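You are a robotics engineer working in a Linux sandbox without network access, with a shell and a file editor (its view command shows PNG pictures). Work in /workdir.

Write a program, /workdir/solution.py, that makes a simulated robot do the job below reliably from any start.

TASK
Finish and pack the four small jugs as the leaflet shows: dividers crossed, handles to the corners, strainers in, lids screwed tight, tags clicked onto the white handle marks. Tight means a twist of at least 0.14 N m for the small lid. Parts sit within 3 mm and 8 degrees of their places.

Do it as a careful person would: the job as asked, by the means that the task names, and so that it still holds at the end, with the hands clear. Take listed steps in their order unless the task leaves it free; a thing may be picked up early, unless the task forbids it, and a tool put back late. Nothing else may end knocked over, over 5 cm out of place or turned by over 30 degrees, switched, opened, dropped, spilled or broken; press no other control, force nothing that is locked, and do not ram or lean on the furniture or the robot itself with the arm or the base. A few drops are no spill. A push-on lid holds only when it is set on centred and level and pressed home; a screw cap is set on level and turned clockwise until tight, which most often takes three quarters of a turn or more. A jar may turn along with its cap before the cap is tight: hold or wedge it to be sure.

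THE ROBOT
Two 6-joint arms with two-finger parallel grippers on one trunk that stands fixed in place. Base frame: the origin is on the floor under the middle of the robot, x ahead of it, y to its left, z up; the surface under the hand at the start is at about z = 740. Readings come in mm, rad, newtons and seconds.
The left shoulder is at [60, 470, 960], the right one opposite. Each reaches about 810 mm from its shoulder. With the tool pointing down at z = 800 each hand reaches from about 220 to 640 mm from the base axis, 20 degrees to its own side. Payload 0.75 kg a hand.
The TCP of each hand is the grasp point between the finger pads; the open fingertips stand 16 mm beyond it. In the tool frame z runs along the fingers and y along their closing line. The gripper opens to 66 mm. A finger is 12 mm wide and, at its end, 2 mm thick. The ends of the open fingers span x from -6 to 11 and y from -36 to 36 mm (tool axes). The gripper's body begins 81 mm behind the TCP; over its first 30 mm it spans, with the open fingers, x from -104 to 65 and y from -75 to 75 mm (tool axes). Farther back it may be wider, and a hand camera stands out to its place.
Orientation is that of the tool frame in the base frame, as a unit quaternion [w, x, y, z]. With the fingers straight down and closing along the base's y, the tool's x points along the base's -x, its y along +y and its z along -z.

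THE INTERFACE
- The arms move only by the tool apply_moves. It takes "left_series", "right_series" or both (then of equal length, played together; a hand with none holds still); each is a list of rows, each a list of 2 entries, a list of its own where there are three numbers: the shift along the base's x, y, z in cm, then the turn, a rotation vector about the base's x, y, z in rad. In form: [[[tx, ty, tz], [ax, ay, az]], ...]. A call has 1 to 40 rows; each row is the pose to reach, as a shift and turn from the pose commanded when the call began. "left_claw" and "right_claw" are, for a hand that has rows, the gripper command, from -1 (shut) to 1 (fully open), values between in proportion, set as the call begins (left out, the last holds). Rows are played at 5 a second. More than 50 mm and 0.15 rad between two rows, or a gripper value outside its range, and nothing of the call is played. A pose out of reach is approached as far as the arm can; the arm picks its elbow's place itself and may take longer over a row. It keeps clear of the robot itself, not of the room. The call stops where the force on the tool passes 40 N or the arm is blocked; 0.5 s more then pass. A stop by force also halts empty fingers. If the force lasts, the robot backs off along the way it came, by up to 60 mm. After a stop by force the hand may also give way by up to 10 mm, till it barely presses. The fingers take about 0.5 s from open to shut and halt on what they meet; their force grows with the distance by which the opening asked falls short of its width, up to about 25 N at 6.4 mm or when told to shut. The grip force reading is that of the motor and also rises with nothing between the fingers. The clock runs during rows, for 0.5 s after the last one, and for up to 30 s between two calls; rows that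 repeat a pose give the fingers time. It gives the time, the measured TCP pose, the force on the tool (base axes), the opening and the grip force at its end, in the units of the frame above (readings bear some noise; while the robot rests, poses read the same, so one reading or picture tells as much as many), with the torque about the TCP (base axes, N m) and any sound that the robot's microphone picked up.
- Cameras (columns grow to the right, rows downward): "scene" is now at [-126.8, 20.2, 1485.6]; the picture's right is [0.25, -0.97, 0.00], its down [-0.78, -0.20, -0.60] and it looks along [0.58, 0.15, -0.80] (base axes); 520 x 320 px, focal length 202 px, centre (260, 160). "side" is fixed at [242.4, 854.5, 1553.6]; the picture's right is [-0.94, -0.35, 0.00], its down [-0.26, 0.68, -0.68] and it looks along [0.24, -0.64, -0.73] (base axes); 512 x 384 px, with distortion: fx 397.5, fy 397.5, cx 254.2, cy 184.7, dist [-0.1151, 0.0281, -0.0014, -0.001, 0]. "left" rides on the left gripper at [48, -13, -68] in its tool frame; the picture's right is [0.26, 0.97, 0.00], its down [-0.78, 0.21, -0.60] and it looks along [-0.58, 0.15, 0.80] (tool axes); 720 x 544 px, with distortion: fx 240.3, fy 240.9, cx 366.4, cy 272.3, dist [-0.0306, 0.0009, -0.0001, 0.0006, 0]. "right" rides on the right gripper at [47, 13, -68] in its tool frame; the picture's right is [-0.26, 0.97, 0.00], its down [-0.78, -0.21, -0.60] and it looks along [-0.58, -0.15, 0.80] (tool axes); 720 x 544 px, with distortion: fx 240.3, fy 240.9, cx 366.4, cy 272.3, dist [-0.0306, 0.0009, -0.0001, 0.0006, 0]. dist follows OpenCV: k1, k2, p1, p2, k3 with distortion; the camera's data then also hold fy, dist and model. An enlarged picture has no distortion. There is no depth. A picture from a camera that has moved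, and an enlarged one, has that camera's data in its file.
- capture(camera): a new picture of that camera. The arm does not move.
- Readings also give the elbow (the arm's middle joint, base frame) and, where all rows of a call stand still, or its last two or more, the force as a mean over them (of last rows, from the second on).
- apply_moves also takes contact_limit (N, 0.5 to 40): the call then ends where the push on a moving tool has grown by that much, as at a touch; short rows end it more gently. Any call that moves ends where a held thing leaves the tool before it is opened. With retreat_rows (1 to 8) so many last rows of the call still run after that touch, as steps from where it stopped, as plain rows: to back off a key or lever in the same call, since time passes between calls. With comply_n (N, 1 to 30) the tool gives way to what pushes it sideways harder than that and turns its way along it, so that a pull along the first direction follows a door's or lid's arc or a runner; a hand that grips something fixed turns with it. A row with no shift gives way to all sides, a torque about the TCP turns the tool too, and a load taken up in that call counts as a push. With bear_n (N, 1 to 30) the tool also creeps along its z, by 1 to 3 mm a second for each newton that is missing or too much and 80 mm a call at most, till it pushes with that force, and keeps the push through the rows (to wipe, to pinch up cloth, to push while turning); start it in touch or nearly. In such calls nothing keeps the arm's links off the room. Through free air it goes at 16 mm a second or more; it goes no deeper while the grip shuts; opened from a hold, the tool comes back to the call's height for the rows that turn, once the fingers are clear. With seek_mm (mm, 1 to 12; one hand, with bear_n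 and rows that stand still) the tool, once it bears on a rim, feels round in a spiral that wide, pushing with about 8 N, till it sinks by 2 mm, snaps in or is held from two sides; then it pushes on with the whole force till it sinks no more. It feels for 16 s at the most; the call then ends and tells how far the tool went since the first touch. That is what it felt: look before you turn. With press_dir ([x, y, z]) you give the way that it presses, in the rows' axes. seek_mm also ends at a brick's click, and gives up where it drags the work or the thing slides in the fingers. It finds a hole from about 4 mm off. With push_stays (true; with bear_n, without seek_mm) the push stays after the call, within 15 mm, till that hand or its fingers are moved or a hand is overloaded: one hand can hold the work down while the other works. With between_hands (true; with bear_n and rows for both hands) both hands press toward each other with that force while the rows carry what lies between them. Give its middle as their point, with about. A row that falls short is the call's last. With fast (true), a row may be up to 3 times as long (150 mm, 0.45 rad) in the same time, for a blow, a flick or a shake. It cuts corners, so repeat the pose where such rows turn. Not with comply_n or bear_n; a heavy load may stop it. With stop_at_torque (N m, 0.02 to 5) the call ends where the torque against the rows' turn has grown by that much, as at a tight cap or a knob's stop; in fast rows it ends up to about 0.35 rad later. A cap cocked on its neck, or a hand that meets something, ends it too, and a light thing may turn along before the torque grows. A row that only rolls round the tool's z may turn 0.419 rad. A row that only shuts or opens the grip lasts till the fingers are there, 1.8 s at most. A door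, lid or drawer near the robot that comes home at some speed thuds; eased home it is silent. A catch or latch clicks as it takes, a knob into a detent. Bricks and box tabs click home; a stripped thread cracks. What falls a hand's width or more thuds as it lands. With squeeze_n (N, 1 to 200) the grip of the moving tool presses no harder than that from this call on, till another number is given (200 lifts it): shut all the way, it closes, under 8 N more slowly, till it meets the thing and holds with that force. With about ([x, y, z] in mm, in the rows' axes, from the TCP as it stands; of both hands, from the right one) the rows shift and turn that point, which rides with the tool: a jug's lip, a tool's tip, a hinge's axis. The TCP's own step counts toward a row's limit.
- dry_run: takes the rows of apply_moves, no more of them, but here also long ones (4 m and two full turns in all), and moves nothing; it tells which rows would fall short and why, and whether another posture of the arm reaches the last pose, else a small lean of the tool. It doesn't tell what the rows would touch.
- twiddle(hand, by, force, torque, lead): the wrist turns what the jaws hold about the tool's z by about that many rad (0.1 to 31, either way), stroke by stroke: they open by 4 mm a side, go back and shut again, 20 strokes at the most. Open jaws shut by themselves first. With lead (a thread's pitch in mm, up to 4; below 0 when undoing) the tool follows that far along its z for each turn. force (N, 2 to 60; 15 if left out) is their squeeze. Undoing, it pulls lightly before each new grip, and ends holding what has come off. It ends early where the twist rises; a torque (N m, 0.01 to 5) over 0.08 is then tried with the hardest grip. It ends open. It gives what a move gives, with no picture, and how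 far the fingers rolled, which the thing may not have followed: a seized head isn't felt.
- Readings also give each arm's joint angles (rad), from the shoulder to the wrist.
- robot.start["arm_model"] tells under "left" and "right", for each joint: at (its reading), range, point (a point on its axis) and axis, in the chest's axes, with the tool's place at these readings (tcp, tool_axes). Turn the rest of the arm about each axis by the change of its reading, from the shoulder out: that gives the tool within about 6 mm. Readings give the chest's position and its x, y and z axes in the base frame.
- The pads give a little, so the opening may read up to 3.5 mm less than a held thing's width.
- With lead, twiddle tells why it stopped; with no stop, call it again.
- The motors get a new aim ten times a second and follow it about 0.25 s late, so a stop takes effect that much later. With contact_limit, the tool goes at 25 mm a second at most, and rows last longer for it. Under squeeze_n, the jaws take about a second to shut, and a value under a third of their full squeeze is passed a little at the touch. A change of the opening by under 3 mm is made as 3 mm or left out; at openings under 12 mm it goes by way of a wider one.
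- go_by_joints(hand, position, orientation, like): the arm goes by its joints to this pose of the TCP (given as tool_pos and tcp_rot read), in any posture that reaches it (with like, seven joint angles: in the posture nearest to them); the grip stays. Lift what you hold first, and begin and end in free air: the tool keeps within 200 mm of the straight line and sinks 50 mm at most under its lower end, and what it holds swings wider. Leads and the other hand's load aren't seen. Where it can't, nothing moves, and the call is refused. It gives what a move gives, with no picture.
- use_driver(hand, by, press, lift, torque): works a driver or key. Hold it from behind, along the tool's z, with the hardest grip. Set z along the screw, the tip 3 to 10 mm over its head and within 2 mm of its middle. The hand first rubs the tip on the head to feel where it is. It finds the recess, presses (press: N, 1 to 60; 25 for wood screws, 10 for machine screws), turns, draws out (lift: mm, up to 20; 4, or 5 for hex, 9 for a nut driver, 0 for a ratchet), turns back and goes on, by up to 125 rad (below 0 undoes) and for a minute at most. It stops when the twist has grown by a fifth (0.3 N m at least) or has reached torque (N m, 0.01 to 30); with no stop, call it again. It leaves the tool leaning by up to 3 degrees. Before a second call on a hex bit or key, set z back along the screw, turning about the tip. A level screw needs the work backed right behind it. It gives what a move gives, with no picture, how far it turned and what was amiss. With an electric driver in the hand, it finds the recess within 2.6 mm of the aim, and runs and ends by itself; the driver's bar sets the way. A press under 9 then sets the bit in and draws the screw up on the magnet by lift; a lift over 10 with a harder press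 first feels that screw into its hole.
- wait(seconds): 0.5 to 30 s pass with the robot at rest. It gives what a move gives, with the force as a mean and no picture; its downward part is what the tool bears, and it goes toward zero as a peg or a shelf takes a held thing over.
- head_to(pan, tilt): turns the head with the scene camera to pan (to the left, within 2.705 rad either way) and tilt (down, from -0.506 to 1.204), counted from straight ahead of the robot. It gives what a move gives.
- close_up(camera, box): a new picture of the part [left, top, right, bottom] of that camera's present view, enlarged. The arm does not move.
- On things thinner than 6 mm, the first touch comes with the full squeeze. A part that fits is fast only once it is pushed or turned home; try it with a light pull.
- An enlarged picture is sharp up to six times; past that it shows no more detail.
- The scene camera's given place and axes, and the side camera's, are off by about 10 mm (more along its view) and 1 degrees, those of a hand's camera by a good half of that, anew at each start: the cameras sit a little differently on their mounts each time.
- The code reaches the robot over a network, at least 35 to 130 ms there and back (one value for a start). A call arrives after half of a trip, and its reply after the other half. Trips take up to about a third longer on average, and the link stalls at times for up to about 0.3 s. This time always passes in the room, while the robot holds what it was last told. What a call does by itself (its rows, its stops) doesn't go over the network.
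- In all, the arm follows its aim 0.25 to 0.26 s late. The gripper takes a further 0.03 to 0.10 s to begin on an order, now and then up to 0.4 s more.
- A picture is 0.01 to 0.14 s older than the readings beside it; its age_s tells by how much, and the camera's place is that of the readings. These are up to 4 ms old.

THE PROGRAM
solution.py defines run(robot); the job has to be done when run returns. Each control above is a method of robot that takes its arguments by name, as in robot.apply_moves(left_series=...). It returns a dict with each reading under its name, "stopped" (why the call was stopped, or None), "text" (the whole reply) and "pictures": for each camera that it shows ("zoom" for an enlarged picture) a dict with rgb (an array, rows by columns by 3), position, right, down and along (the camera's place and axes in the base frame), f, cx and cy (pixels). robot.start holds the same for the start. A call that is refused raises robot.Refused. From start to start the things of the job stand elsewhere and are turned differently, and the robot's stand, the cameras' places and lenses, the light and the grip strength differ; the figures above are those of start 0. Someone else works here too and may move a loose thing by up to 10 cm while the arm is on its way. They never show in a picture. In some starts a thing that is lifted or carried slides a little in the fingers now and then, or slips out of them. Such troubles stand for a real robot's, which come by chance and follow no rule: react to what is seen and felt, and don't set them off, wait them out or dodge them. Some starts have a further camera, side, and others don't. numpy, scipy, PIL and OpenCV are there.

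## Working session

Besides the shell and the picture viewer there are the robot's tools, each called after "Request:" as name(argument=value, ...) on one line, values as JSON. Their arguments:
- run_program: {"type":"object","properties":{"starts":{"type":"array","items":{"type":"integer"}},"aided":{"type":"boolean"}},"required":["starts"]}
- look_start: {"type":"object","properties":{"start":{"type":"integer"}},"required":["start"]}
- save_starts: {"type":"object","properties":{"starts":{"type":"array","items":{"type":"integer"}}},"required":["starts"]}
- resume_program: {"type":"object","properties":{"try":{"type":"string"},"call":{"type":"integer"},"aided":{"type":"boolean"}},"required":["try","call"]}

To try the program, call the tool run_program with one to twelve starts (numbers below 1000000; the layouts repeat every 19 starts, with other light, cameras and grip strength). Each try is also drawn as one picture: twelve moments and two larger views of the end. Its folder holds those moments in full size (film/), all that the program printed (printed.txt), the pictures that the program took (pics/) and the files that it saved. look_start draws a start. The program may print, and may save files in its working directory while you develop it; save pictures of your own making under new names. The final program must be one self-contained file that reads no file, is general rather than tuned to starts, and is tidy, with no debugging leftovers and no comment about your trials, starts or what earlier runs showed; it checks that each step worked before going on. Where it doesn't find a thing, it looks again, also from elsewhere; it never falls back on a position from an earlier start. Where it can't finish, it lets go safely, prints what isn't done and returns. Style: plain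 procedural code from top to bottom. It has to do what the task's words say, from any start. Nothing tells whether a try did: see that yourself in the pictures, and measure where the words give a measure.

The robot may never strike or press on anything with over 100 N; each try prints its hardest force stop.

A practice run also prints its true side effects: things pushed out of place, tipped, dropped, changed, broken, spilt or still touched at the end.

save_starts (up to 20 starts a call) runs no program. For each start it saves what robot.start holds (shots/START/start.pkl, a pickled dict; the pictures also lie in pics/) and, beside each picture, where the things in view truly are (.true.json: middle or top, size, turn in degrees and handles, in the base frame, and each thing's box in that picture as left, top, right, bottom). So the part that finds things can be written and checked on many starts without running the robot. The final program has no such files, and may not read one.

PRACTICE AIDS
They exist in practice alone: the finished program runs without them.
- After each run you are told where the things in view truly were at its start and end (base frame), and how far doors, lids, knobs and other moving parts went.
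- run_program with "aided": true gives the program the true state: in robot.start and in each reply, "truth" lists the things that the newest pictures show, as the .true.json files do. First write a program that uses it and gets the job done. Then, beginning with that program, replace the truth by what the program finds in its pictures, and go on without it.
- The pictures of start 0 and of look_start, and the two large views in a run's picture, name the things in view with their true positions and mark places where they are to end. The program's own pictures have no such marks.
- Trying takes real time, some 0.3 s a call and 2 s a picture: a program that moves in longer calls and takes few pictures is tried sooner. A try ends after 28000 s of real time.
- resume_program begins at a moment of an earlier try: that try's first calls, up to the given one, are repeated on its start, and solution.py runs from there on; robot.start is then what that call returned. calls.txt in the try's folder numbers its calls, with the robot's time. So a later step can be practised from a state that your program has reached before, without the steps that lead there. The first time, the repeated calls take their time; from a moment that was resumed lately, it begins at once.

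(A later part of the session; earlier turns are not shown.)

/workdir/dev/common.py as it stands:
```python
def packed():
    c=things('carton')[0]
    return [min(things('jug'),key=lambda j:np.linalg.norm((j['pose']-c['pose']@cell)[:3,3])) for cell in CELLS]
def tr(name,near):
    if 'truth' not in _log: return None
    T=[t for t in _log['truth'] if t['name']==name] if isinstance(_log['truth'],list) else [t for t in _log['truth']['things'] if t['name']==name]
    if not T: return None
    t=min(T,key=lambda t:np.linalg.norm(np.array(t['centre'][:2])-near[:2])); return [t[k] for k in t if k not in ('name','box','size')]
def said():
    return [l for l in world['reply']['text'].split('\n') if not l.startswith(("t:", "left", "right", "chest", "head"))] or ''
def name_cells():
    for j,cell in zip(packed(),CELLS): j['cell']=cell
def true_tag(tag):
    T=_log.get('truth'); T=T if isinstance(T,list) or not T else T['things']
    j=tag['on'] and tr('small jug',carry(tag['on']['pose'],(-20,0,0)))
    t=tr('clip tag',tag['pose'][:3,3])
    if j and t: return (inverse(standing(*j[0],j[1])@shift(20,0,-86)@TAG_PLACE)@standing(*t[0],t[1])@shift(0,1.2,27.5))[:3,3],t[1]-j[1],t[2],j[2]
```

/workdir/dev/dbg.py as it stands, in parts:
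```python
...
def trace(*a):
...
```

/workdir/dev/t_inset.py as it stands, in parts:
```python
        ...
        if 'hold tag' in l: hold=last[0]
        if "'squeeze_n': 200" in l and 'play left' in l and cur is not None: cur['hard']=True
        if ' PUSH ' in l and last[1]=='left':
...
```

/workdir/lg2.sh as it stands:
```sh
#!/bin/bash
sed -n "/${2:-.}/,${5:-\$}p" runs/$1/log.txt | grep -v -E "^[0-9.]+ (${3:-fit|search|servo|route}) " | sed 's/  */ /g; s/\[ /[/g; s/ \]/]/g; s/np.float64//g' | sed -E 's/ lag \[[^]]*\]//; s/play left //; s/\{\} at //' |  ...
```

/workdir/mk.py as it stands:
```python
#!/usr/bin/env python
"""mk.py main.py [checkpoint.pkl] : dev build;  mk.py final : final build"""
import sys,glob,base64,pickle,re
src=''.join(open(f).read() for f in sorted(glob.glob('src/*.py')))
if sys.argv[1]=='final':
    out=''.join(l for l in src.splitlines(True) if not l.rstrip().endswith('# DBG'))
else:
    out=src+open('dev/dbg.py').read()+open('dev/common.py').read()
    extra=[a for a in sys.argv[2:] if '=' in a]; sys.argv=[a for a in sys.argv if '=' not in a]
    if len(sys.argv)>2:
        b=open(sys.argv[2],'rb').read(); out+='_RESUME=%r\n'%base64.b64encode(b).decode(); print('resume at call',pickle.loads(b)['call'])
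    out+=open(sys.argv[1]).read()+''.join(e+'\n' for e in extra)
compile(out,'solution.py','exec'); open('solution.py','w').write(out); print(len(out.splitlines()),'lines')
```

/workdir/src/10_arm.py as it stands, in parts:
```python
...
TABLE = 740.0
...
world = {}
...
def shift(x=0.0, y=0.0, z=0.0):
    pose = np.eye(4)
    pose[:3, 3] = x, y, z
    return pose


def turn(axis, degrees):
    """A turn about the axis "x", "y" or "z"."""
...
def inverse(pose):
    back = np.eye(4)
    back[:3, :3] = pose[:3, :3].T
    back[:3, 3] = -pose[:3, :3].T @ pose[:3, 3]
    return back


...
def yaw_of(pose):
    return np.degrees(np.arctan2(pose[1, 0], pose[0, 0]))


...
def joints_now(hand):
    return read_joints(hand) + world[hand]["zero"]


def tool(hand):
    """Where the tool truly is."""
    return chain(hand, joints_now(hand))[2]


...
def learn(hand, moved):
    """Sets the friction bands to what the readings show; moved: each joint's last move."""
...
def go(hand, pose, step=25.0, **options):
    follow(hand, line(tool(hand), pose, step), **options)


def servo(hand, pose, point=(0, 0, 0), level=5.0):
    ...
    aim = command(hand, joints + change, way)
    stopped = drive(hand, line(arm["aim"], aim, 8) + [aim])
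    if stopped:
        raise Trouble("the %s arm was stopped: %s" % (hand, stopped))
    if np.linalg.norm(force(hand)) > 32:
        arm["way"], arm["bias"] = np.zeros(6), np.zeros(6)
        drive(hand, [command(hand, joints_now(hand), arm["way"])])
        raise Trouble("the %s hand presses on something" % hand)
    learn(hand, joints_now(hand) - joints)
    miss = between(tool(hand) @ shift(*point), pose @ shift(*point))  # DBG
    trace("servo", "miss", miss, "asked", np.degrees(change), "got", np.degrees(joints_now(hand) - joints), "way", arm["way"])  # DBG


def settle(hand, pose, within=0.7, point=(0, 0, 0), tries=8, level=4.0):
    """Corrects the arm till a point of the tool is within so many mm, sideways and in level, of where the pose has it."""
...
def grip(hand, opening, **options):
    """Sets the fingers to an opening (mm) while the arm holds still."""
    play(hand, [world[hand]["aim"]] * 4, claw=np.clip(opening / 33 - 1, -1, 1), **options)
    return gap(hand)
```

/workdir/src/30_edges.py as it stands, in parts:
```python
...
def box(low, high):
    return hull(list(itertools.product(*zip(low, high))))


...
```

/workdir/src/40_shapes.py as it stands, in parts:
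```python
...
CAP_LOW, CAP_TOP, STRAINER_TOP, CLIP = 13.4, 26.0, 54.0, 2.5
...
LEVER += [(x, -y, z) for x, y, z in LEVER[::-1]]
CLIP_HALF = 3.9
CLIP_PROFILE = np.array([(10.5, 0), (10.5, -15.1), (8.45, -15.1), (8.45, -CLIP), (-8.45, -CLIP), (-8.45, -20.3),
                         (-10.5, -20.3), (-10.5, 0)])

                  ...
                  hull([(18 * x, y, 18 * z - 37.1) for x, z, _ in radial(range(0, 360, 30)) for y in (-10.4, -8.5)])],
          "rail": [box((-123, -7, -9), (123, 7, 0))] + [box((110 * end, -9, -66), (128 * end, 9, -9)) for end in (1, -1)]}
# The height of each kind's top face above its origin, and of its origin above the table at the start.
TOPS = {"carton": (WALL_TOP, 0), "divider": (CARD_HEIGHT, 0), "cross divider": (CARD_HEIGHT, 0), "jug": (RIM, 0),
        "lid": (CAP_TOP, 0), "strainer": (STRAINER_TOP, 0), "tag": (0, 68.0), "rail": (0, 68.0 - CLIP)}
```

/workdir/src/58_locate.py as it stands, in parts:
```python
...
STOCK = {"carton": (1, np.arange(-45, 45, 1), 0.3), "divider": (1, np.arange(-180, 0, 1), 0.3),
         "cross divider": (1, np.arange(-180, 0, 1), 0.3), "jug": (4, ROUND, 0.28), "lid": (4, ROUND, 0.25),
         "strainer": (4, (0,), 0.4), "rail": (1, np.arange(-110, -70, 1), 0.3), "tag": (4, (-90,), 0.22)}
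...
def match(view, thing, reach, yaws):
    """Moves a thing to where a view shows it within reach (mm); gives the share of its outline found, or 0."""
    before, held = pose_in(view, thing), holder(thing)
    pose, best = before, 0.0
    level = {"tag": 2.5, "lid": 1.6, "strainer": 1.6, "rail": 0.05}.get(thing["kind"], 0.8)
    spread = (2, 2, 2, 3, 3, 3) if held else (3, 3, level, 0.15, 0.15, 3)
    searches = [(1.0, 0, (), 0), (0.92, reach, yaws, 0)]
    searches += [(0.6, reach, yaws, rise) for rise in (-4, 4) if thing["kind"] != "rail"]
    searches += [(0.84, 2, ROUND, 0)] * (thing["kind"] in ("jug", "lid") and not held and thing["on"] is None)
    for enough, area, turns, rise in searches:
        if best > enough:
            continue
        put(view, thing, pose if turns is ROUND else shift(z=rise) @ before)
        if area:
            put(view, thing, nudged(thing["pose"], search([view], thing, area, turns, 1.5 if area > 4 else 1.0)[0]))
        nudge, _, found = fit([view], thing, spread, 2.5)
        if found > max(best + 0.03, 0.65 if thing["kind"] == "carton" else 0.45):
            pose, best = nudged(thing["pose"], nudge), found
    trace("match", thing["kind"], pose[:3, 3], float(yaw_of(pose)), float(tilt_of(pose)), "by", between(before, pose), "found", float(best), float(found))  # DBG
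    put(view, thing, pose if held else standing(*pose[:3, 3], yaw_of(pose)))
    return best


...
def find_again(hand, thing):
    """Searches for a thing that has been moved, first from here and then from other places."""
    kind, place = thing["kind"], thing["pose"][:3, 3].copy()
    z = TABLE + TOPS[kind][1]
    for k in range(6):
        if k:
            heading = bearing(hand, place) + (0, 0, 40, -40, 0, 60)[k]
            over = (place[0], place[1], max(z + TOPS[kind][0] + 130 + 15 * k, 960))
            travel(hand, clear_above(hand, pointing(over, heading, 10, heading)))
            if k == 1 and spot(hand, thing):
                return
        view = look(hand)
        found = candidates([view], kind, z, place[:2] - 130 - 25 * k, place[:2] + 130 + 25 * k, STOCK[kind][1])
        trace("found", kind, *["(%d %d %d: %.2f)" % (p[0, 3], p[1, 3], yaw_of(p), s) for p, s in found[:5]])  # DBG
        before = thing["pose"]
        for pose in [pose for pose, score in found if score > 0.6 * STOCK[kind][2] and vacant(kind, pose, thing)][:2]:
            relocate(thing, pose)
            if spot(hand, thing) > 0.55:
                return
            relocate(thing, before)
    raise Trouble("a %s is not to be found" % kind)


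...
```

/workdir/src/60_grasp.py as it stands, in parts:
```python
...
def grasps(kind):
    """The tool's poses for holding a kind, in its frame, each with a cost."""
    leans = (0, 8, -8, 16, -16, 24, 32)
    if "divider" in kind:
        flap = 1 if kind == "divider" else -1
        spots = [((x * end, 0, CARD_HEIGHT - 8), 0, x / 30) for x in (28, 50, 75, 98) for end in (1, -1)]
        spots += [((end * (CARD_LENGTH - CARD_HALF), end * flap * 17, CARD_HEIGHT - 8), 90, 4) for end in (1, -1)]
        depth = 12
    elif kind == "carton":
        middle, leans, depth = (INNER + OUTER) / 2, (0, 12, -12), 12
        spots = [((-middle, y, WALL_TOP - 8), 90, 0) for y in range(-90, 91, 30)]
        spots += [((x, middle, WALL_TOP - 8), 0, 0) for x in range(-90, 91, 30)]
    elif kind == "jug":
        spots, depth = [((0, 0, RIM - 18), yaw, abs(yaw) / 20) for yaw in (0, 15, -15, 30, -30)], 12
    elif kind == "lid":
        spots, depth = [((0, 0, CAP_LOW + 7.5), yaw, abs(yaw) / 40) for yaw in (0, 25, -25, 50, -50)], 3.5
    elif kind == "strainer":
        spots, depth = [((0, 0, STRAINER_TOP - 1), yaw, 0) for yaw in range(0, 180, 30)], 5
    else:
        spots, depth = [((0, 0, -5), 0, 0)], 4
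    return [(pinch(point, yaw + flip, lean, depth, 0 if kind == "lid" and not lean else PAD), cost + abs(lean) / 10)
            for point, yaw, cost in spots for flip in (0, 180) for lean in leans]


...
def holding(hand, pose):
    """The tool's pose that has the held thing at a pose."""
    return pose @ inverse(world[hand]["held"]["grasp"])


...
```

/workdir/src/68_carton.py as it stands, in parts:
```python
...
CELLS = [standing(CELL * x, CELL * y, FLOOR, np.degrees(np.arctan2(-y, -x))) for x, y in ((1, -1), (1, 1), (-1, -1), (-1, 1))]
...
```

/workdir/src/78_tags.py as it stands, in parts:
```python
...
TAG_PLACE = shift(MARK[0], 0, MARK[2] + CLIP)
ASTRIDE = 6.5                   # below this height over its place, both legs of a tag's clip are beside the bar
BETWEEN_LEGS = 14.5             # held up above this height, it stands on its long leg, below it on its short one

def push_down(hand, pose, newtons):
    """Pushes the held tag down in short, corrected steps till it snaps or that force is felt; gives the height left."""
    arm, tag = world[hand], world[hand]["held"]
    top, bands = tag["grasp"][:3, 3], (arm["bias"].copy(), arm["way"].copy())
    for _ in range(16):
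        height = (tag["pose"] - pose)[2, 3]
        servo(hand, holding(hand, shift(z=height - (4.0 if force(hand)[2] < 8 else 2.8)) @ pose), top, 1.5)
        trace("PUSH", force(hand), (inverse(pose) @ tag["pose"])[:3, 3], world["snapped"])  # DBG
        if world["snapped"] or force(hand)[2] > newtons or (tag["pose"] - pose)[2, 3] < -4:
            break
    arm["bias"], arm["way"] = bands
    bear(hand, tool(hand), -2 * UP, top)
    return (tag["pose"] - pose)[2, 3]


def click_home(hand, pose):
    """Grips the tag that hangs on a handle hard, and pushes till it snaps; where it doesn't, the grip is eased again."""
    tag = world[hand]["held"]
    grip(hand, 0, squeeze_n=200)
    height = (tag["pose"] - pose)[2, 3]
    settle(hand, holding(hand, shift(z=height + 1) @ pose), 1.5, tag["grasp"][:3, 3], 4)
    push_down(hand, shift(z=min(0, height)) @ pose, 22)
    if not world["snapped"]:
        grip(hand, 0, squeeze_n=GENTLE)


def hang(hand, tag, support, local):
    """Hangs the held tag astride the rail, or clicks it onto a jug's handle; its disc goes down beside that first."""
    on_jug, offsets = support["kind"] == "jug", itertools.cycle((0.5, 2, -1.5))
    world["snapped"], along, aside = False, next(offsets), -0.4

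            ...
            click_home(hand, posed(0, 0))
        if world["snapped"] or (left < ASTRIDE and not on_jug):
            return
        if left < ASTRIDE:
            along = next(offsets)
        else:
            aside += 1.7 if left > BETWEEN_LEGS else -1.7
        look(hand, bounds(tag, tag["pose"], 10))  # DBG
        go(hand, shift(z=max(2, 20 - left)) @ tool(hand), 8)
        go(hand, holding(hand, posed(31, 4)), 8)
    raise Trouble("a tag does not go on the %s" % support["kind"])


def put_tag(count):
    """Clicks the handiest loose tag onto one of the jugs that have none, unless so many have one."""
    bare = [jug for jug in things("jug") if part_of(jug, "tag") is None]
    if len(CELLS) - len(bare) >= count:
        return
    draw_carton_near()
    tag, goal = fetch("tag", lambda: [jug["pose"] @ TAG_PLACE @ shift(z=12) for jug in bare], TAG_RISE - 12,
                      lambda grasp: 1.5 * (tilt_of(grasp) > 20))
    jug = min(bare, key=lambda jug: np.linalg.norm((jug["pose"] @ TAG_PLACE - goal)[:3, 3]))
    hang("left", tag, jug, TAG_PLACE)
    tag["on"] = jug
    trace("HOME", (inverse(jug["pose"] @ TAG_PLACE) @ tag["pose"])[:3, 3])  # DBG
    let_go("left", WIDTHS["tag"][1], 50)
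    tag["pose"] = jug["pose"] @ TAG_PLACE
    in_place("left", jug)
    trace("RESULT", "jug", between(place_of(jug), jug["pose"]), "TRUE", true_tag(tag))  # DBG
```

```bash
cd /workdir && python - <<'E'
import re
def sub(f,a,b):
    s=open(f).read(); assert s.count(a)==1,(f,a,s.count(a)); open(f,'w').write(s.replace(a,b))
sub('src/40_shapes.py','''CLIP_HALF = 3.9
CLIP_PROFILE = np.array([(10.5, 0), (10.5, -15.1), (8.45, -15.1), (8.45, -CLIP), (-8.45, -CLIP), (-8.45, -20.3),
                         (-10.5, -20.3), (-10.5, 0)])''','''CLIP_HALF = 3.75                # a clip's edges are rounded, so it looks a little smaller than it is
CLIP_PROFILE = np.array([(10.25, 0), (10.25, -15.1), (8.45, -15.1), (8.45, -CLIP), (-8.45, -CLIP), (-8.45, -20.3),
                         (-10.25, -20.3), (-10.25, 0)])''')
sub('src/40_shapes.py','box((-123, -7, -9), (123, 7, 0))','box((-123, -7, -9), (123, 7, -3))')
sub('src/60_grasp.py','spots, depth = [((0, 0, -5), 0, 0)], 4','spots, depth = [((0, 0, -6), 0, 0)], 4')
sub('src/58_locate.py','''level = {"tag": 2.5, "lid": 1.6,''','''level = {"tag": 1.6, "lid": 1.6,''')
sub('src/58_locate.py','''    z = TABLE + TOPS[kind][1]
    for k''','''    z, yaws = TABLE + TOPS[kind][1], (yaw_of(thing["pose"]),) if kind == "tag" else STOCK[kind][1]
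    for k''')
sub('src/58_locate.py','place[:2] + 130 + 25 * k, STOCK[kind][1])','place[:2] + 130 + 25 * k, yaws)')
sub('src/78_tags.py','''    """Grips the tag that hangs on a handle hard, and pushes till it snaps; where it doesn't, the grip is eased again."""
    tag = world[hand]["held"]
    grip(hand, 0, squeeze_n=200)
    height = (tag["pose"] - pose)[2, 3]
    settle(hand, holding(hand, shift(z=height + 1) @ pose), 1.5, tag["grasp"][:3, 3], 4)
    push_down(hand, shift(z=min(0, height)) @ pose, 22)
''','''    """Grips the tag that hangs on a handle hard, and pushes till it snaps; where it doesn't, the grip is eased again.

    The height at which it has touched tells how far it truly is from the camera.
    """
    tag = world[hand]["held"]
    ray = (tool(hand) @ world[hand]["mount"] - tag["pose"])[:3, 3]
    nearer = np.clip(TOUCHING - (tag["pose"] - pose)[2, 3], -3, 3) * ray / ray[2]
    tag["grasp"] = inverse(tool(hand)) @ shift(*nearer) @ tag["pose"]
    trace("NEARER", nearer)  # DBG
    grip(hand, 0, squeeze_n=200)
    pose = pose @ turn("y", _TILT)  # DBG
    settle(hand, holding(hand, shift(z=TOUCHING + 1) @ pose), 1.2, tag["grasp"][:3, 3], 4)
    push_down(hand, pose, 22)
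''')
sub('src/78_tags.py','''ASTRIDE = 6.5 ''','''TOUCHING = 0.6                  # this high over its place, a tag rests on the handle before it snaps
ASTRIDE = 6.5 ''')
sub('src/78_tags.py','BETWEEN_LEGS = 14.5','BETWEEN_LEGS = 15.0')
sub('src/78_tags.py','''        go(hand, shift(z=max(2, 20 - left)) @ tool(hand), 8)
''','''        go(hand, holding(hand, tag["pose"] @ shift(-3 * on_jug, 0, max(2, 20 - left))), 8)
''')
sub('src/78_tags.py','''world["snapped"])  # DBG
''','''world["snapped"])  # DBG
        true_push(tag)  # DBG
''')
sub('src/78_tags.py','''    if len(CELLS) - len(bare) >= count:
        return
''','''    if len(CELLS) - len(bare) >= count:
        return
    bare = [jug for jug in bare if not _FAR or abs(yaw_of(jug["pose"])) > 90]  # DBG
''')
open('dev/dbg.py','a').write('''_TILT,_FAR=0,False
def true_push(tag):
    if not _FAR: return
    T=world["reply"].get("truth") or []; T=T if isinstance(T,list) else T["things"]
    near=lambda name,p: min([x for x in T if x["name"]==name] or [None],key=lambda x:x and np.linalg.norm(np.array(x["centre"])-p))
    t=near("clip tag",tag["pose"][:3,3]); j=near("small jug",tag["pose"][:3,3]); l=near("small lid",tag["pose"][:3,3])
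    if t and j: trace("TRUEP","tag",t["centre"],t["tilt"],"jug",j["centre"],j["yaw"],j["tilt"],"lid",l and l["centre"])
''')
E
python mk.py dev/full.py runs/059_start47/cp_s17.pkl '_LAST=19' '_FAR=True'
```

```text
resume at call 879
2363 lines
```

Request:
resume_program(try="059_start47", call=879, aided=true)

```text
start 47: the program ran to its end; ended at 1580 s after 155 calls; force stops 0; side effects: none; picture: runs/060_start47/film.png
truly, at the start (base frame, mm): display carton middle [459.0, 212.0, 790.0], turned -91.0 degrees; card divider middle [522.0, -109.0, 785.0], turned -88.0 degrees; card divider middle [633.0, -56.0, 785.0], turned -85.0 degrees; small jug middle [349.0, 410.0, 826.0], turned 2.0 degrees; tea strainer middle [398.0, 6.0, 767.0], turned -82.0 degrees; small jug middle [366.0, 543.0, 826.0], turned -18.0 degrees; tea strainer middle [404.0, -70.0, 767.0], turned -84.0 degrees; small jug middle [583.0, 444.0, 826.0], turned 5.0 degrees; tea strainer middle [403.0, -144.0, 767.0], turned -90.0 degrees; small jug middle [620.0, 605.0, 826.0], turned 7.0 degrees; tea strainer middle [410.0, -261.0, 767.0], turned -51.0 degrees; small lid middle [311.0, 36.0, 756.0], turned 38.0 degrees; clip tag middle [460.0, -14.0, 780.0], turned -90.0 degrees; small lid middle [311.0, -52.0, 756.0], turned 32.0 degrees; clip tag middle [460.0, -68.0, 780.0], turned -90.0 degrees; small lid middle [312.0, -141.0, 756.0], turned 43.0 degrees
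truly, at the end (base frame, mm): display carton middle [444.0, 229.0, 790.0], turned -92.0 degrees; card divider middle [444.0, 228.0, 789.0], turned -92.0 degrees; card divider middle [444.0, 228.0, 789.0], turned -2.0 degrees; small jug middle [514.0, 295.0, 830.0], turned -137.0 degrees; tea strainer middle [496.0, 174.0, 876.0], turned -41.0 degrees; small jug middle [510.0, 158.0, 830.0], turned 132.0 degrees; tea strainer middle [498.0, 281.0, 876.0], turned -132.0 degrees; small jug middle [373.0, 162.0, 830.0], turned 43.0 degrees; tea strainer middle [388.0, 176.0, 876.0], turned -108.0 degrees; small jug middle [377.0, 298.0, 830.0], turned -46.0 degrees; small lid middle [504.0, 286.0, 920.0], turned -138.0 degrees; clip tag middle [537.0, 317.0, 889.0], turned -136.0 degrees; small lid middle [501.0, 168.0, 920.0], turned 131.0 degrees; clip tag middle [460.0, -68.0, 780.0], turned -90.0 degrees; small lid middle [382.0, 171.0, 920.0], turned 43.0 degrees; clip tag middle [531.0, 134.0, 889.0], turned 132.0 degrees
done 1574
```

```bash
cd /workdir; ./lg2.sh 060_start47 'STEP 17' 'fit|search|servo|route|play|view' 150 | cut -d' ' -f2- | head -120
```

```text
STEP 17 tag 1 real 671 cpu 1 MB 96
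PLAN tag [468.8 -20.27 810.55] 8.25
PICK left tag 8.25 [-6.6 0. 4.59] lean 16.00 yaw -0.00
match tag [469.58 -22.66 811.26] -91.39 0.01 by [0.78 -2.4 0.72 0. -0.01 -2.06] found 0.94 0.94
match tag [468.41 -21.19 811.57] -91.82 0.02 by [-1.17 1.48 0.31 0.01 -0.01 -0.43] found 0.93 0.93
AT tag [0.36 1.15 -0.67 0.02 0.1 0.08]
hold tag pose [548.34 323.44 982.62] -136.82 tilt 1.50 found 0.92
match jug [511.41 274.85 746.8] -137.73 0.05 by [0.66 0.64 -0.38 0.04 -0.03 -0.4] found 0.68 0.68
hold tag pose [549.97 318.7 946.14] -137.68 tilt 0.42 found 0.91
match jug [511.2 274.63 746.41] -137.51 0.04 by [-0.21 -0.21 -0.4 -0. -0.04 0.22] found 0.72 0.72
PUSH [3.5 -0.3 1.6] [0.09 0.92 11.71] False
TRUEP tag [538.0, 315.0, 900.0] 1 jug [514.0, 295.0, 830.0] -137.00 0 lid [505.0, 286.0, 920.0]
PUSH [5.6 -0.9 1.5] [1.05 0.41 6.76] False
TRUEP tag [536.0, 315.0, 895.0] 1 jug [514.0, 295.0, 830.0] -137.00 0 lid [505.0, 286.0, 920.0]
PUSH [2.7 -0.5 1.7] [0.22 0.41 4.61] False
TRUEP tag [537.0, 316.0, 893.0] 1 jug [514.0, 295.0, 830.0] -137.00 0 lid [505.0, 286.0, 920.0]
PUSH [-0.6 0.3 4.6] [-0.56 0.24 0.9] False
TRUEP tag [538.0, 316.0, 890.0] 1 jug [515.0, 295.0, 830.0] -137.00 0 lid [505.0, 286.0, 920.0]
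PUSH [-4.2 1.7 6.3] [-0.63 0.03 0.8] False
TRUEP tag [538.0, 316.0, 890.0] 1 jug [515.0, 295.0, 830.0] -137.00 0 lid [505.0, 286.0, 920.0]
PUSH [9.6 -1. 13.2] [-1.22 0.43 0.61] False
TRUEP tag [538.0, 316.0, 889.0] 0 jug [515.0, 295.0, 830.0] -137.00 0 lid [506.0, 286.0, 920.0]
NEARER [-0. -0.02 0.11]
PUSH [-9.5 2.3 -2.2] [0.48 0.1 3.52] False
TRUEP tag [536.0, 316.0, 892.0] 1 jug [514.0, 295.0, 830.0] -137.00 0 lid [505.0, 286.0, 920.0]
PUSH [-8.4 2.3 -0.5] [0.04 0.15 1.5] False
TRUEP tag [537.0, 317.0, 890.0] 1 jug [514.0, 295.0, 830.0] -137.00 0 lid [505.0, 286.0, 920.0]
PUSH [-5.7 1.9 5.1] [-0.76 0.9 1.] False
TRUEP tag [538.0, 317.0, 890.0] 0 jug [514.0, 295.0, 830.0] -137.00 0 lid [505.0, 286.0, 920.0]
PUSH [-6.9 1.4 6.8] [-0.66 0.42 0.95] False
TRUEP tag [537.0, 316.0, 890.0] 1 jug [514.0, 295.0, 830.0] -137.00 0 lid [505.0, 287.0, 920.0]
PUSH [11.2 -1.8 9.1] [-0.4 0.24 0.78] False
TRUEP tag [537.0, 316.0, 890.0] 0 jug [514.0, 295.0, 830.0] -137.00 0 lid [505.0, 287.0, 920.0]
PUSH [-7.1 3.5 12.1] [-1.1 0.69 0.7] False
TRUEP tag [538.0, 317.0, 889.0] 1 jug [514.0, 295.0, 830.0] -137.00 0 lid [505.0, 287.0, 920.0]
PUSH [11.2 -2. 11.2] [-0.37 -0.28 0.69] False
TRUEP tag [537.0, 317.0, 889.0] 0 jug [514.0, 295.0, 830.0] -137.00 0 lid [505.0, 287.0, 920.0]
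PUSH [-5.3 1.8 17.3] [-1.57 0.06 0.] True
TRUEP tag [538.0, 317.0, 888.0] 0 jug [514.0, 295.0, 830.0] -137.00 0 lid [505.0, 287.0, 920.0]
HOME [-0.52 0.27 -0.39]
match jug [512.05 274.34 746.67] -138.91 0.08 by [0.85 -0.29 0.26 -0.04 -0.06 -1.41] found 0.74 0.74
RESULT jug [0.43 0.26 0.54 0. 0. -1.35] TRUE (array([-0.57739565, 1.47799644, 0.4]), 1.0, 0, 0)
checkpoint s18 call 922
STEP 18 tag 2 real 722 cpu 4 MB 123
PLAN tag [468.1 -74.57 810.47] inf
PICK right tag 6.57 [-0.02 0. 6.48] lean 16.00 yaw 180.00
match tag [467.17 -128.04 812.44] -91.17 0.00 by [0.18 0.57 1.43 0. 0. -0.33] found 0.73 0.73
match tag [467.53 -127.71 812.42] -90.87 0.01 by [0.37 0.33 -0.03 -0. -0.01 0.3] found 0.77 0.77
AT tag [0.35 -1.95 -1.87 -0.02 0.1 -0.06]
hold tag pose [477.9 -12.8 873.96] 87.57 tilt 1.39 found 0.91
match rail [466.93 -101.06 809.92] -91.02 0.01 by [-0.15 -1.36 0. 0.01 -0. -0.21] found 0.88 0.88
hold tag pose [474.56 -12.95 842.14] 89.29 tilt 0.36 found 0.88
match rail [466.97 -99.56 809.92] -91.00 0.00 by [0.04 1.5 -0. 0. 0. 0.02] found 0.91 0.91
PUSH [6.3 6.4 1.3] [-0.8 -0.57 13.99] False
PUSH [2.3 1.5 1.6] [-0.61 -0.85 12.79] False
PUSH [2.6 2.7 1.8] [0.55 -0.5 12.07] False
PUSH [2.4 1.9 2.5] [0.59 -0.4 9.5] False
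PUSH [-0.4 -1.3 0.9] [-0.93 -0.43 5.57] False
PUSH [-1. -2.4 2.5] [-1.66 -0.64 0.5] False
PUSH [-3.2 -4.9 5.4] [-0.27 -0.36 -1.4] False
PUSH [-8.7 -10.3 8.6] [0.33 -0.67 -1.46] False
match tag [468.48 -12.33 813.51] 89.38 0.01 by [-0.34 -1.24 1.09 -0. 0.01 0.69] found 0.86 0.86
PICK left tag 6.91 [0.02 -0. 6.48] lean 16.00 yaw -0.00
match tag [468.52 -10.53 812.33] 89.13 0.01 by [0.04 1.8 -1.18 0. -0.01 -0.25] found 0.88 0.86
match tag [468.05 -9.6 811.32] 89.00 0.01 by [-0.47 0.93 -1.01 0. -0.01 -0.12] found 0.84 0.83
AT tag [-0.14 1.56 -5.19 0.38 0.44 -0.1]
AT tag [-4.47 4.36 -21.5 1.5 1.42 0.05]
AT tag [-3.54 5.11 -21.06 1.53 1.38 0.09]
PICK left tag 6.58 [0.02 -0. 6.48] lean 16.00 yaw -0.00
match tag [468.23 -9.82 811.42] 88.98 0.01 by [0.18 -0.21 0.1 0. -0.01 -0.02] found 0.89 0.89
match tag [468.37 -10.03 811.07] 89.04 0.01 by [0.13 -0.22 -0.35 0. -0. 0.06] found 0.81 0.81
AT tag [-2.49 2.98 -10.71 1.06 1.16 0.04]
AT tag [-0.88 1.12 -0.63 0.16 0.2 -0.01]
hold tag pose [553.11 128.85 978.14] 133.25 tilt 0.55 found 0.90
match jug [507.24 165.52 746.04] 131.94 0.03 by [0.07 -0.58 -0.4 0.03 -0. -0.19] found 0.94 0.94
hold tag pose [549.44 126.4 944.03] 131.64 tilt 0.87 found 0.87
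match jug [506.89 165.86 745.88] 131.61 0.03 by [-0.35 0.34 -0.16 0.02 -0.02 -0.33] found 0.84 0.84
PUSH [12.5 -7.9 0.7] [0.45 0.97 14.89] False
TRUEP tag [537.0, 317.0, 889.0] 0 jug [510.0, 157.0, 830.0] 132.00 0 lid [502.0, 167.0, 920.0]
PUSH [-6.8 4.9 -1.6] [-0.57 0.77 14.01] False
TRUEP tag [537.0, 317.0, 889.0] 0 jug [510.0, 157.0, 830.0] 132.00 0 lid [502.0, 167.0, 920.0]
PUSH [-8.2 5.9 -0.8] [-0.5 0.87 10.94] False
TRUEP tag [537.0, 317.0, 889.0] 0 jug [510.0, 157.0, 830.0] 132.00 0 lid [502.0, 167.0, 920.0]
PUSH [11.2 -7.7 0.6] [0.6 -0.18 4.53] False
TRUEP tag [537.0, 317.0, 889.0] 0 jug [510.0, 157.0, 830.0] 132.00 0 lid [502.0, 167.0, 920.0]
PUSH [8.8 -6. 0.8] [-1.29 -0.22 4.37] False
TRUEP tag [537.0, 317.0, 889.0] 0 jug [511.0, 157.0, 830.0] 132.00 0 lid [502.0, 167.0, 920.0]
PUSH [12.3 -7.7 2.3] [0.05 0.21 0.75] False
TRUEP tag [537.0, 317.0, 889.0] 0 jug [510.0, 158.0, 830.0] 132.00 0 lid [501.0, 167.0, 920.0]
PUSH [-5.7 4.6 2.9] [-1.96 -0.06 0.74] False
TRUEP tag [537.0, 317.0, 889.0] 0 jug [511.0, 157.0, 830.0] 132.00 1 lid [502.0, 166.0, 920.0]
PUSH [9.2 -5.8 5.8] [-0.37 0. 0.51] False
TRUEP tag [537.0, 317.0, 889.0] 0 jug [510.0, 158.0, 830.0] 132.00 0 lid [501.0, 167.0, 920.0]
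PUSH [-6.9 3.4 7.8] [-1.74 -0.38 0.44] False
TRUEP tag [537.0, 317.0, 889.0] 0 jug [511.0, 157.0, 830.0] 132.00 1 lid [503.0, 166.0, 920.0]
PUSH [2.4 -1.3 13.7] [-1.22 -0.23 0.45] False
TRUEP tag [537.0, 317.0, 889.0] 0 jug [510.0, 157.0, 830.0] 132.00 0 lid [502.0, 167.0, 920.0]
NEARER [-0.1 0.08 0.12]
PUSH [-9.8 6.7 -1.4] [-0.3 0.61 1.14] False
TRUEP tag [537.0, 317.0, 889.0] 0 jug [510.0, 158.0, 830.0] 132.00 0 lid [501.0, 167.0, 920.0]
PUSH [-4.9 2.2 2.7] [-0.92 0.02 0.7] False
TRUEP tag [537.0, 317.0, 889.0] 0 jug [510.0, 158.0, 830.0] 132.00 0 lid [502.0, 167.0, 920.0]
PUSH [10.1 -6.7 5.1] [-2. -0.42 0.44] False
TRUEP tag [537.0, 317.0, 889.0] 0 jug [511.0, 157.0, 830.0] 132.00 1 lid [503.0, 167.0, 920.0]
PUSH [2.8 -1.5 4.3] [-0.71 -0.03 0.53] False
TRUEP tag [537.0, 317.0, 889.0] 0 jug [510.0, 158.0, 830.0] 132.00 0 lid [501.0, 167.0, 920.0]
PUSH [-4.5 2.7 10.] [-0.83 -0.07 0.6] False
TRUEP tag [537.0, 317.0, 889.0] 0 jug [510.0, 157.0, 830.0] 132.00 0 lid [502.0, 167.0, 920.0]
PUSH [-3.3 1. 10.9] [-1.33 0.04 0.58] False
TRUEP tag [537.0, 317.0, 889.0] 0 jug [511.0, 157.0, 830.0] 132.00 0 lid [502.0, 167.0, 920.0]
PUSH [1.1 -1. 14.6] [-1.29 0.01 0.52] False
TRUEP tag [537.0, 317.0, 889.0] 0 jug [511.0, 157.0, 830.0] 132.00 0 lid [502.0, 167.0, 920.0]
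PUSH [9.6 -6.3 10.4] [0.4 0.37 0.42] False
TRUEP tag [537.0, 317.0, 889.0] 0 jug [510.0, 158.0, 830.0] 132.00 0 lid [501.0, 167.0, 920.0]
PUSH [-2.7 1.5 16.1] [-0.83 -0.04 -0.31] True
TRUEP tag [537.0, 317.0, 889.0] 0 jug [510.0, 158.0, 830.0] 132.00 0 lid [502.0, 167.0, 920.0]
HOME [0.38 0.72 -0.55]
match jug [506.31 165.91 745.9] 130.29 0.02 by [-0.58 0.04 0.02 0.02 -0.01 -1.32] found 0.85 0.85
RESULT jug [-0.5 -0.68 -0.23 -0. 0. -2.14] TRUE (array([130.89423189, -126.49855609, 0.4]), -268.0, 0, 0)
checkpoint s19 call 1033
```

```bash
cd /workdir && awk '/PICK left tag 6.91/{f=1} f&&/AT tag/{n++} f{print} n==3{exit}' runs/060_start47/log.txt | grep -E "play|servo|AT" | sed 's/  */ /g; s/\[ /[/g; s/ \]/]/g; s/play left//; s/{} at//; s/ M \[.*//' | cut -d' ' -f2- | cut -c1-190 | tail -62
```

```text
 24 {'left_claw': 0.030303030303030276} at [464.91 -11.05 888.79] lag [0.64 1.33 0.71 -0.13 1.16 0.27] F [0.6, -1.1, 3.3]
 4  [466.46 -10.6 849.42] lag [-1.5 0.06 1.44 -0.27 1.19 -0.14] F [0.4, -0.4, 3.3]
 3  [467.18 -9.93 838.23] lag [-2.19 -0.45 1.94 -0.16 1.08 -0.01] F [-1.2, 0.8, 2.4]
servo miss [0.87 0.34 -0.58 -0.12 0.04 -0.08] asked [0.15 0.74 0.76 -0. -1.36 0.17] got [0.02 0.62 0.87 0.15 -1.32 -0.06] way [1. 1. 1. 1. -1. 1.]
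 3  [467.58 -10.27 828.41] lag [-2.3 -0.82 2.05 -0.25 1.05 -0.07] F [1.1, -1.2, 2.2]
servo miss [0.48 0.68 -0.18 0.16 0.03 -0.04] asked [0.12 0.56 0.85 -0.24 -1.39 0.52] got [0.07 0.41 1.12 -0.33 -1.67 0.5] way [1. 1. 1. -1. -1. 1.]
 3  [467.92 -8.03 812.61] lag [-2.4 0.93 -3.02 0.09 1.49 -0.12] F [-9.2, 8.7, 0.3]
servo miss [0.14 -1.56 5.19 -0.38 -0.44 0.1] asked [0.05 0.72 0.59 -0. -1.14 0.33] got [0.17 1.37 0.23 -0.09 -0.81 0.51] way [1. 1. 1. -0.15 -1. 1.]
AT tag [-0.14 1.56 -5.19 0.38 0.44 -0.1]
 7  [470.8 -10.93 859.96] lag [-3.3 3.38 -22.95 1.38 2.88 0.05] F [2.2, -2.2, -4.8]
 5  [470.54 -9.58 846.32] lag [0.21 2.58 -11.69 0.58 1.59 0.19] F [8.4, -7.9, -0.4]
servo miss [-2.49 -0.01 -8.68 0.78 1.07 -0.1] asked [-0.09 0. 4.19 -0.22 -3.56 0.87] got [0.01 -1.01 4.64 -0.03 -4.04 1.] way [-1. -1. 1. -1. -1. 1.]
 5  [467.45 -7.44 832.07] lag [1.12 2.33 -1.48 -0.15 1.17 0.01] F [-7.3, 7.1, 1.1]
servo miss [1.35 -2.15 6.08 -0.24 -0.32 0.14] asked [-0.07 0.77 0. -0.17 -0.1 -0.] got [0.02 0.96 0.69 -0.3 -0.29 0.33] way [-1. 1. 1. -1. -1. 1.]
 2  [468.59 -9. 835.4] lag [0.43 3.14 -2.43 0.07 1.61 -0.06] F [-9.7, 10.7, -0.4]
servo miss [-0.71 0.06 -1.53 -0.01 -0.12 0.06] asked [-0.08 0.5 -1.33 0.08 0.78 -0.34] got [-0. 0.85 -2.31 0.02 1.52 -0.35] way [-1. 1. -1. 1. 1. -1.]
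 3  [468. -9.16 827.36] lag [1.6 2.16 2.05 -0.29 1.2 0.25] F [2.1, -0.6, 2.3]
servo miss [0.05 -0.43 -1.95 0.18 0.17 -0.27] asked [-0.11 0.33 1.27 0. -1.7 0.15] got [-0.1 -0.36 2.29 0.02 -2.31 0.01] way [-1. -1. 1. 0.79 -1. 1.]
 5  [463.58 -5.23 796.3] lag [-0.13 3.91 -2.83 0.23 1.59 0.32] F [-9.9, 10.6, 1.1]
servo miss [4.47 -4.36 21.5 -1.5 -1.42 -0.05] asked [-0. 0.93 0. -0.1 -0.74 0.41] got [-0.04 2.78 0.18 -0.06 -0.61 0.32] way [-0.57 1. 1. -0.84 -1. 1.]
AT tag [-4.47 4.36 -21.5 1.5 1.42 0.05]
 9  [469.01 -13. 861.17] lag [-3.01 4.07 -21.83 1.28 2.75 -0.28] F [6.6, -7.4, -2.8]
 7  [468.01 -9.81 840.12] lag [-0.48 1.19 -0.27 -0.16 1.29 0.19] F [1.3, -2.0, 2.5]
servo miss [0.04 0.22 -2.48 0.06 0.23 -0.32] asked [0.11 0.75 2.86 0. -2.53 0.24] got [0.03 0.3 3.29 0.2 -2.78 -0.13] way [1. 1. 1. 1. -1. -1.]
 2  [466.38 -9.79 837.07] lag [-1.82 1.45 0.46 -0.18 1.22 -0.12] F [1.8, -1.2, 3.2]
servo miss [1.66 0.13 -0.79 0.1 -0.04 0.28] asked [0.06 0.37 0. -0.16 -0.19 0.34] got [-0.02 -0.09 0.78 -0.32 -0.48 0.63] way [1. 1. 1. -1. -1. 1.]
 2  [466.71 -9.24 832.2] lag [-3.06 1.47 -2.58 0.01 1.67 -0.18] F [-6.5, 6.7, 0.5]
servo miss [0.84 -0.41 3.17 -0.15 -0.24 0.01] asked [0.07 0.18 0. 0.04 -0.3 -0.04] got [0.06 0.64 -0.36 -0.01 0.06 -0.07] way [1. 1. -1. 0.94 -1. 0.18]
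 2  [466.77 -9.22 832.2] lag [-3.58 1.4 -4.2 -0.01 1.73 -0.24] F [-4.0, 4.3, 0.5]
servo miss [0.88 -0.27 1.71 -0.08 -0.16 0.04] asked [0.03 0.03 -0.36 0.08 0.16 -0.06] got [0.01 0. -0. 0. -0. 0.] way [1. 1. -1. 1. 1. -1.]
 2  [468.1 -10.08 835.83] lag [-3. 0.77 -2.39 -0.09 1.73 -0.28] F [-9.7, 10.6, 0.0]
servo miss [-0.43 0.6 -1.92 0.06 -0.04 0.05] asked [0.02 0.02 -0.36 0.08 0.16 -0.06] got [0.04 0.28 -1.23 0.02 0.76 -0.11] way [0.81 1. -1. 1. 1. -0.01]
 3  [468.53 -8.97 826.93] lag [-1.44 0.06 1.49 -0.43 1.37 -0.08] F [0.3, -0.8, 2.2]
servo miss [-0.48 -0.62 -1.1 0.12 0.13 -0.16] asked [-0. 0.18 1.56 0. -1.78 0.29] got [0.06 -0.24 2.19 0.01 -2.18 0.28] way [0.19 -1. 1. 0.94 -1. 1.]
 5  [464.51 -4.48 796.74] lag [-1.8 3.18 -3.11 0.08 1.59 0.15] F [-8.1, 9.1, 1.8]
servo miss [3.54 -5.11 21.06 -1.53 -1.38 -0.09] asked [-0.06 0.87 0. -0.07 -0.67 0.25] got [0.01 2.52 0.54 -0.01 -0.79 0.25] way [-1. 1. 1. -1. -1. 1.]
AT tag [-3.54 5.11 -21.06 1.53 1.38 0.09]
```

```bash
cd /workdir && cat > dev/t_over.py <<'E'
import re,sys,numpy as np,collections
def arr(s): return np.array([float(x) for x in s.split()])
C=collections.defaultdict(list)
for run in sys.argv[1:]:
    prev=None; plays=0
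    for l in open(run+'/log.txt'):
        if ' play ' in l: plays+=1
        if ' servo ' in l:
            miss,asked,got,way=[arr(x) for x in re.findall(r'\[([^\]]*)\]',l)]
            if prev is not None and plays==1:
                pa,pg,pw=prev
                for j in (1,2):
                    kind='still' if abs(pg[j])<=0.12 else 'same' if pa[j]*pg[j]>0 else 'unasked' if abs(pa[j])<0.01 else 'opposite'
                    rev='rev' if asked[j]*pw[j]<0 else 'on' if abs(asked[j])>0.01 else 'none'
                    C[(j,kind,rev)].append((got[j]-asked[j])*(np.sign(asked[j]) or 1))
            prev=(asked,got,way); plays=0
for k in sorted(C): a=np.array(C[k]); print(k,len(a),'mean %.2f sd %.2f'%(a.mean(),a.std()),'over1.0: %.2f'%(a>1).mean())
E
python dev/t_over.py runs/058_* runs/059_*
```

```text
(1, 'opposite', 'none') 6 mean -0.07 sd 0.14 over1.0: 0.00
(1, 'opposite', 'on') 1 mean -0.52 sd 0.00 over1.0: 0.00
(1, 'opposite', 'rev') 21 mean 0.52 sd 0.76 over1.0: 0.24
(1, 'same', 'none') 438 mean -0.04 sd 0.19 over1.0: 0.00
(1, 'same', 'on') 3099 mean -0.04 sd 0.20 over1.0: 0.00
(1, 'same', 'rev') 195 mean -0.25 sd 0.35 over1.0: 0.00
(1, 'still', 'none') 677 mean -0.03 sd 0.11 over1.0: 0.00
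(1, 'still', 'on') 1066 mean -0.15 sd 0.21 over1.0: 0.00
(1, 'still', 'rev') 218 mean -0.40 sd 0.32 over1.0: 0.00
(1, 'unasked', 'none') 139 mean -0.06 sd 0.15 over1.0: 0.00
(1, 'unasked', 'on') 28 mean -0.14 sd 0.21 over1.0: 0.00
(1, 'unasked', 'rev') 155 mean -0.36 sd 0.38 over1.0: 0.01
(2, 'opposite', 'none') 35 mean -0.06 sd 0.18 over1.0: 0.00
(2, 'opposite', 'on') 4 mean -0.47 sd 0.31 over1.0: 0.00
(2, 'opposite', 'rev') 4 mean 0.39 sd 0.19 over1.0: 0.00
(2, 'same', 'none') 580 mean 0.05 sd 0.29 over1.0: 0.01
(2, 'same', 'on') 3211 mean 0.06 sd 0.32 over1.0: 0.01
(2, 'same', 'rev') 285 mean -0.15 sd 0.45 over1.0: 0.01
(2, 'still', 'none') 755 mean -0.01 sd 0.16 over1.0: 0.00
(2, 'still', 'on') 603 mean -0.06 sd 0.30 over1.0: 0.00
(2, 'still', 'rev') 134 mean -0.08 sd 0.48 over1.0: 0.03
(2, 'unasked', 'none') 236 mean 0.01 sd 0.19 over1.0: 0.00
(2, 'unasked', 'on') 78 mean -0.12 sd 0.32 over1.0: 0.00
(2, 'unasked', 'rev') 118 mean -0.01 sd 0.41 over1.0: 0.02
```

```bash
cd /workdir && python - <<'E'
def sub(f,a,b):
    s=open(f).read(); assert s.count(a)==1,(f,a,s.count(a)); open(f,'w').write(s.replace(a,b))
sub('src/10_arm.py','''    learn(hand, joints_now(hand) - joints)
    miss''','''    went = joints_now(hand) - joints
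    learn(hand, went * (went * change >= 0))
    miss''')
E
python mk.py dev/full.py '_LIMIT=9000'
```

```text
2362 lines
```

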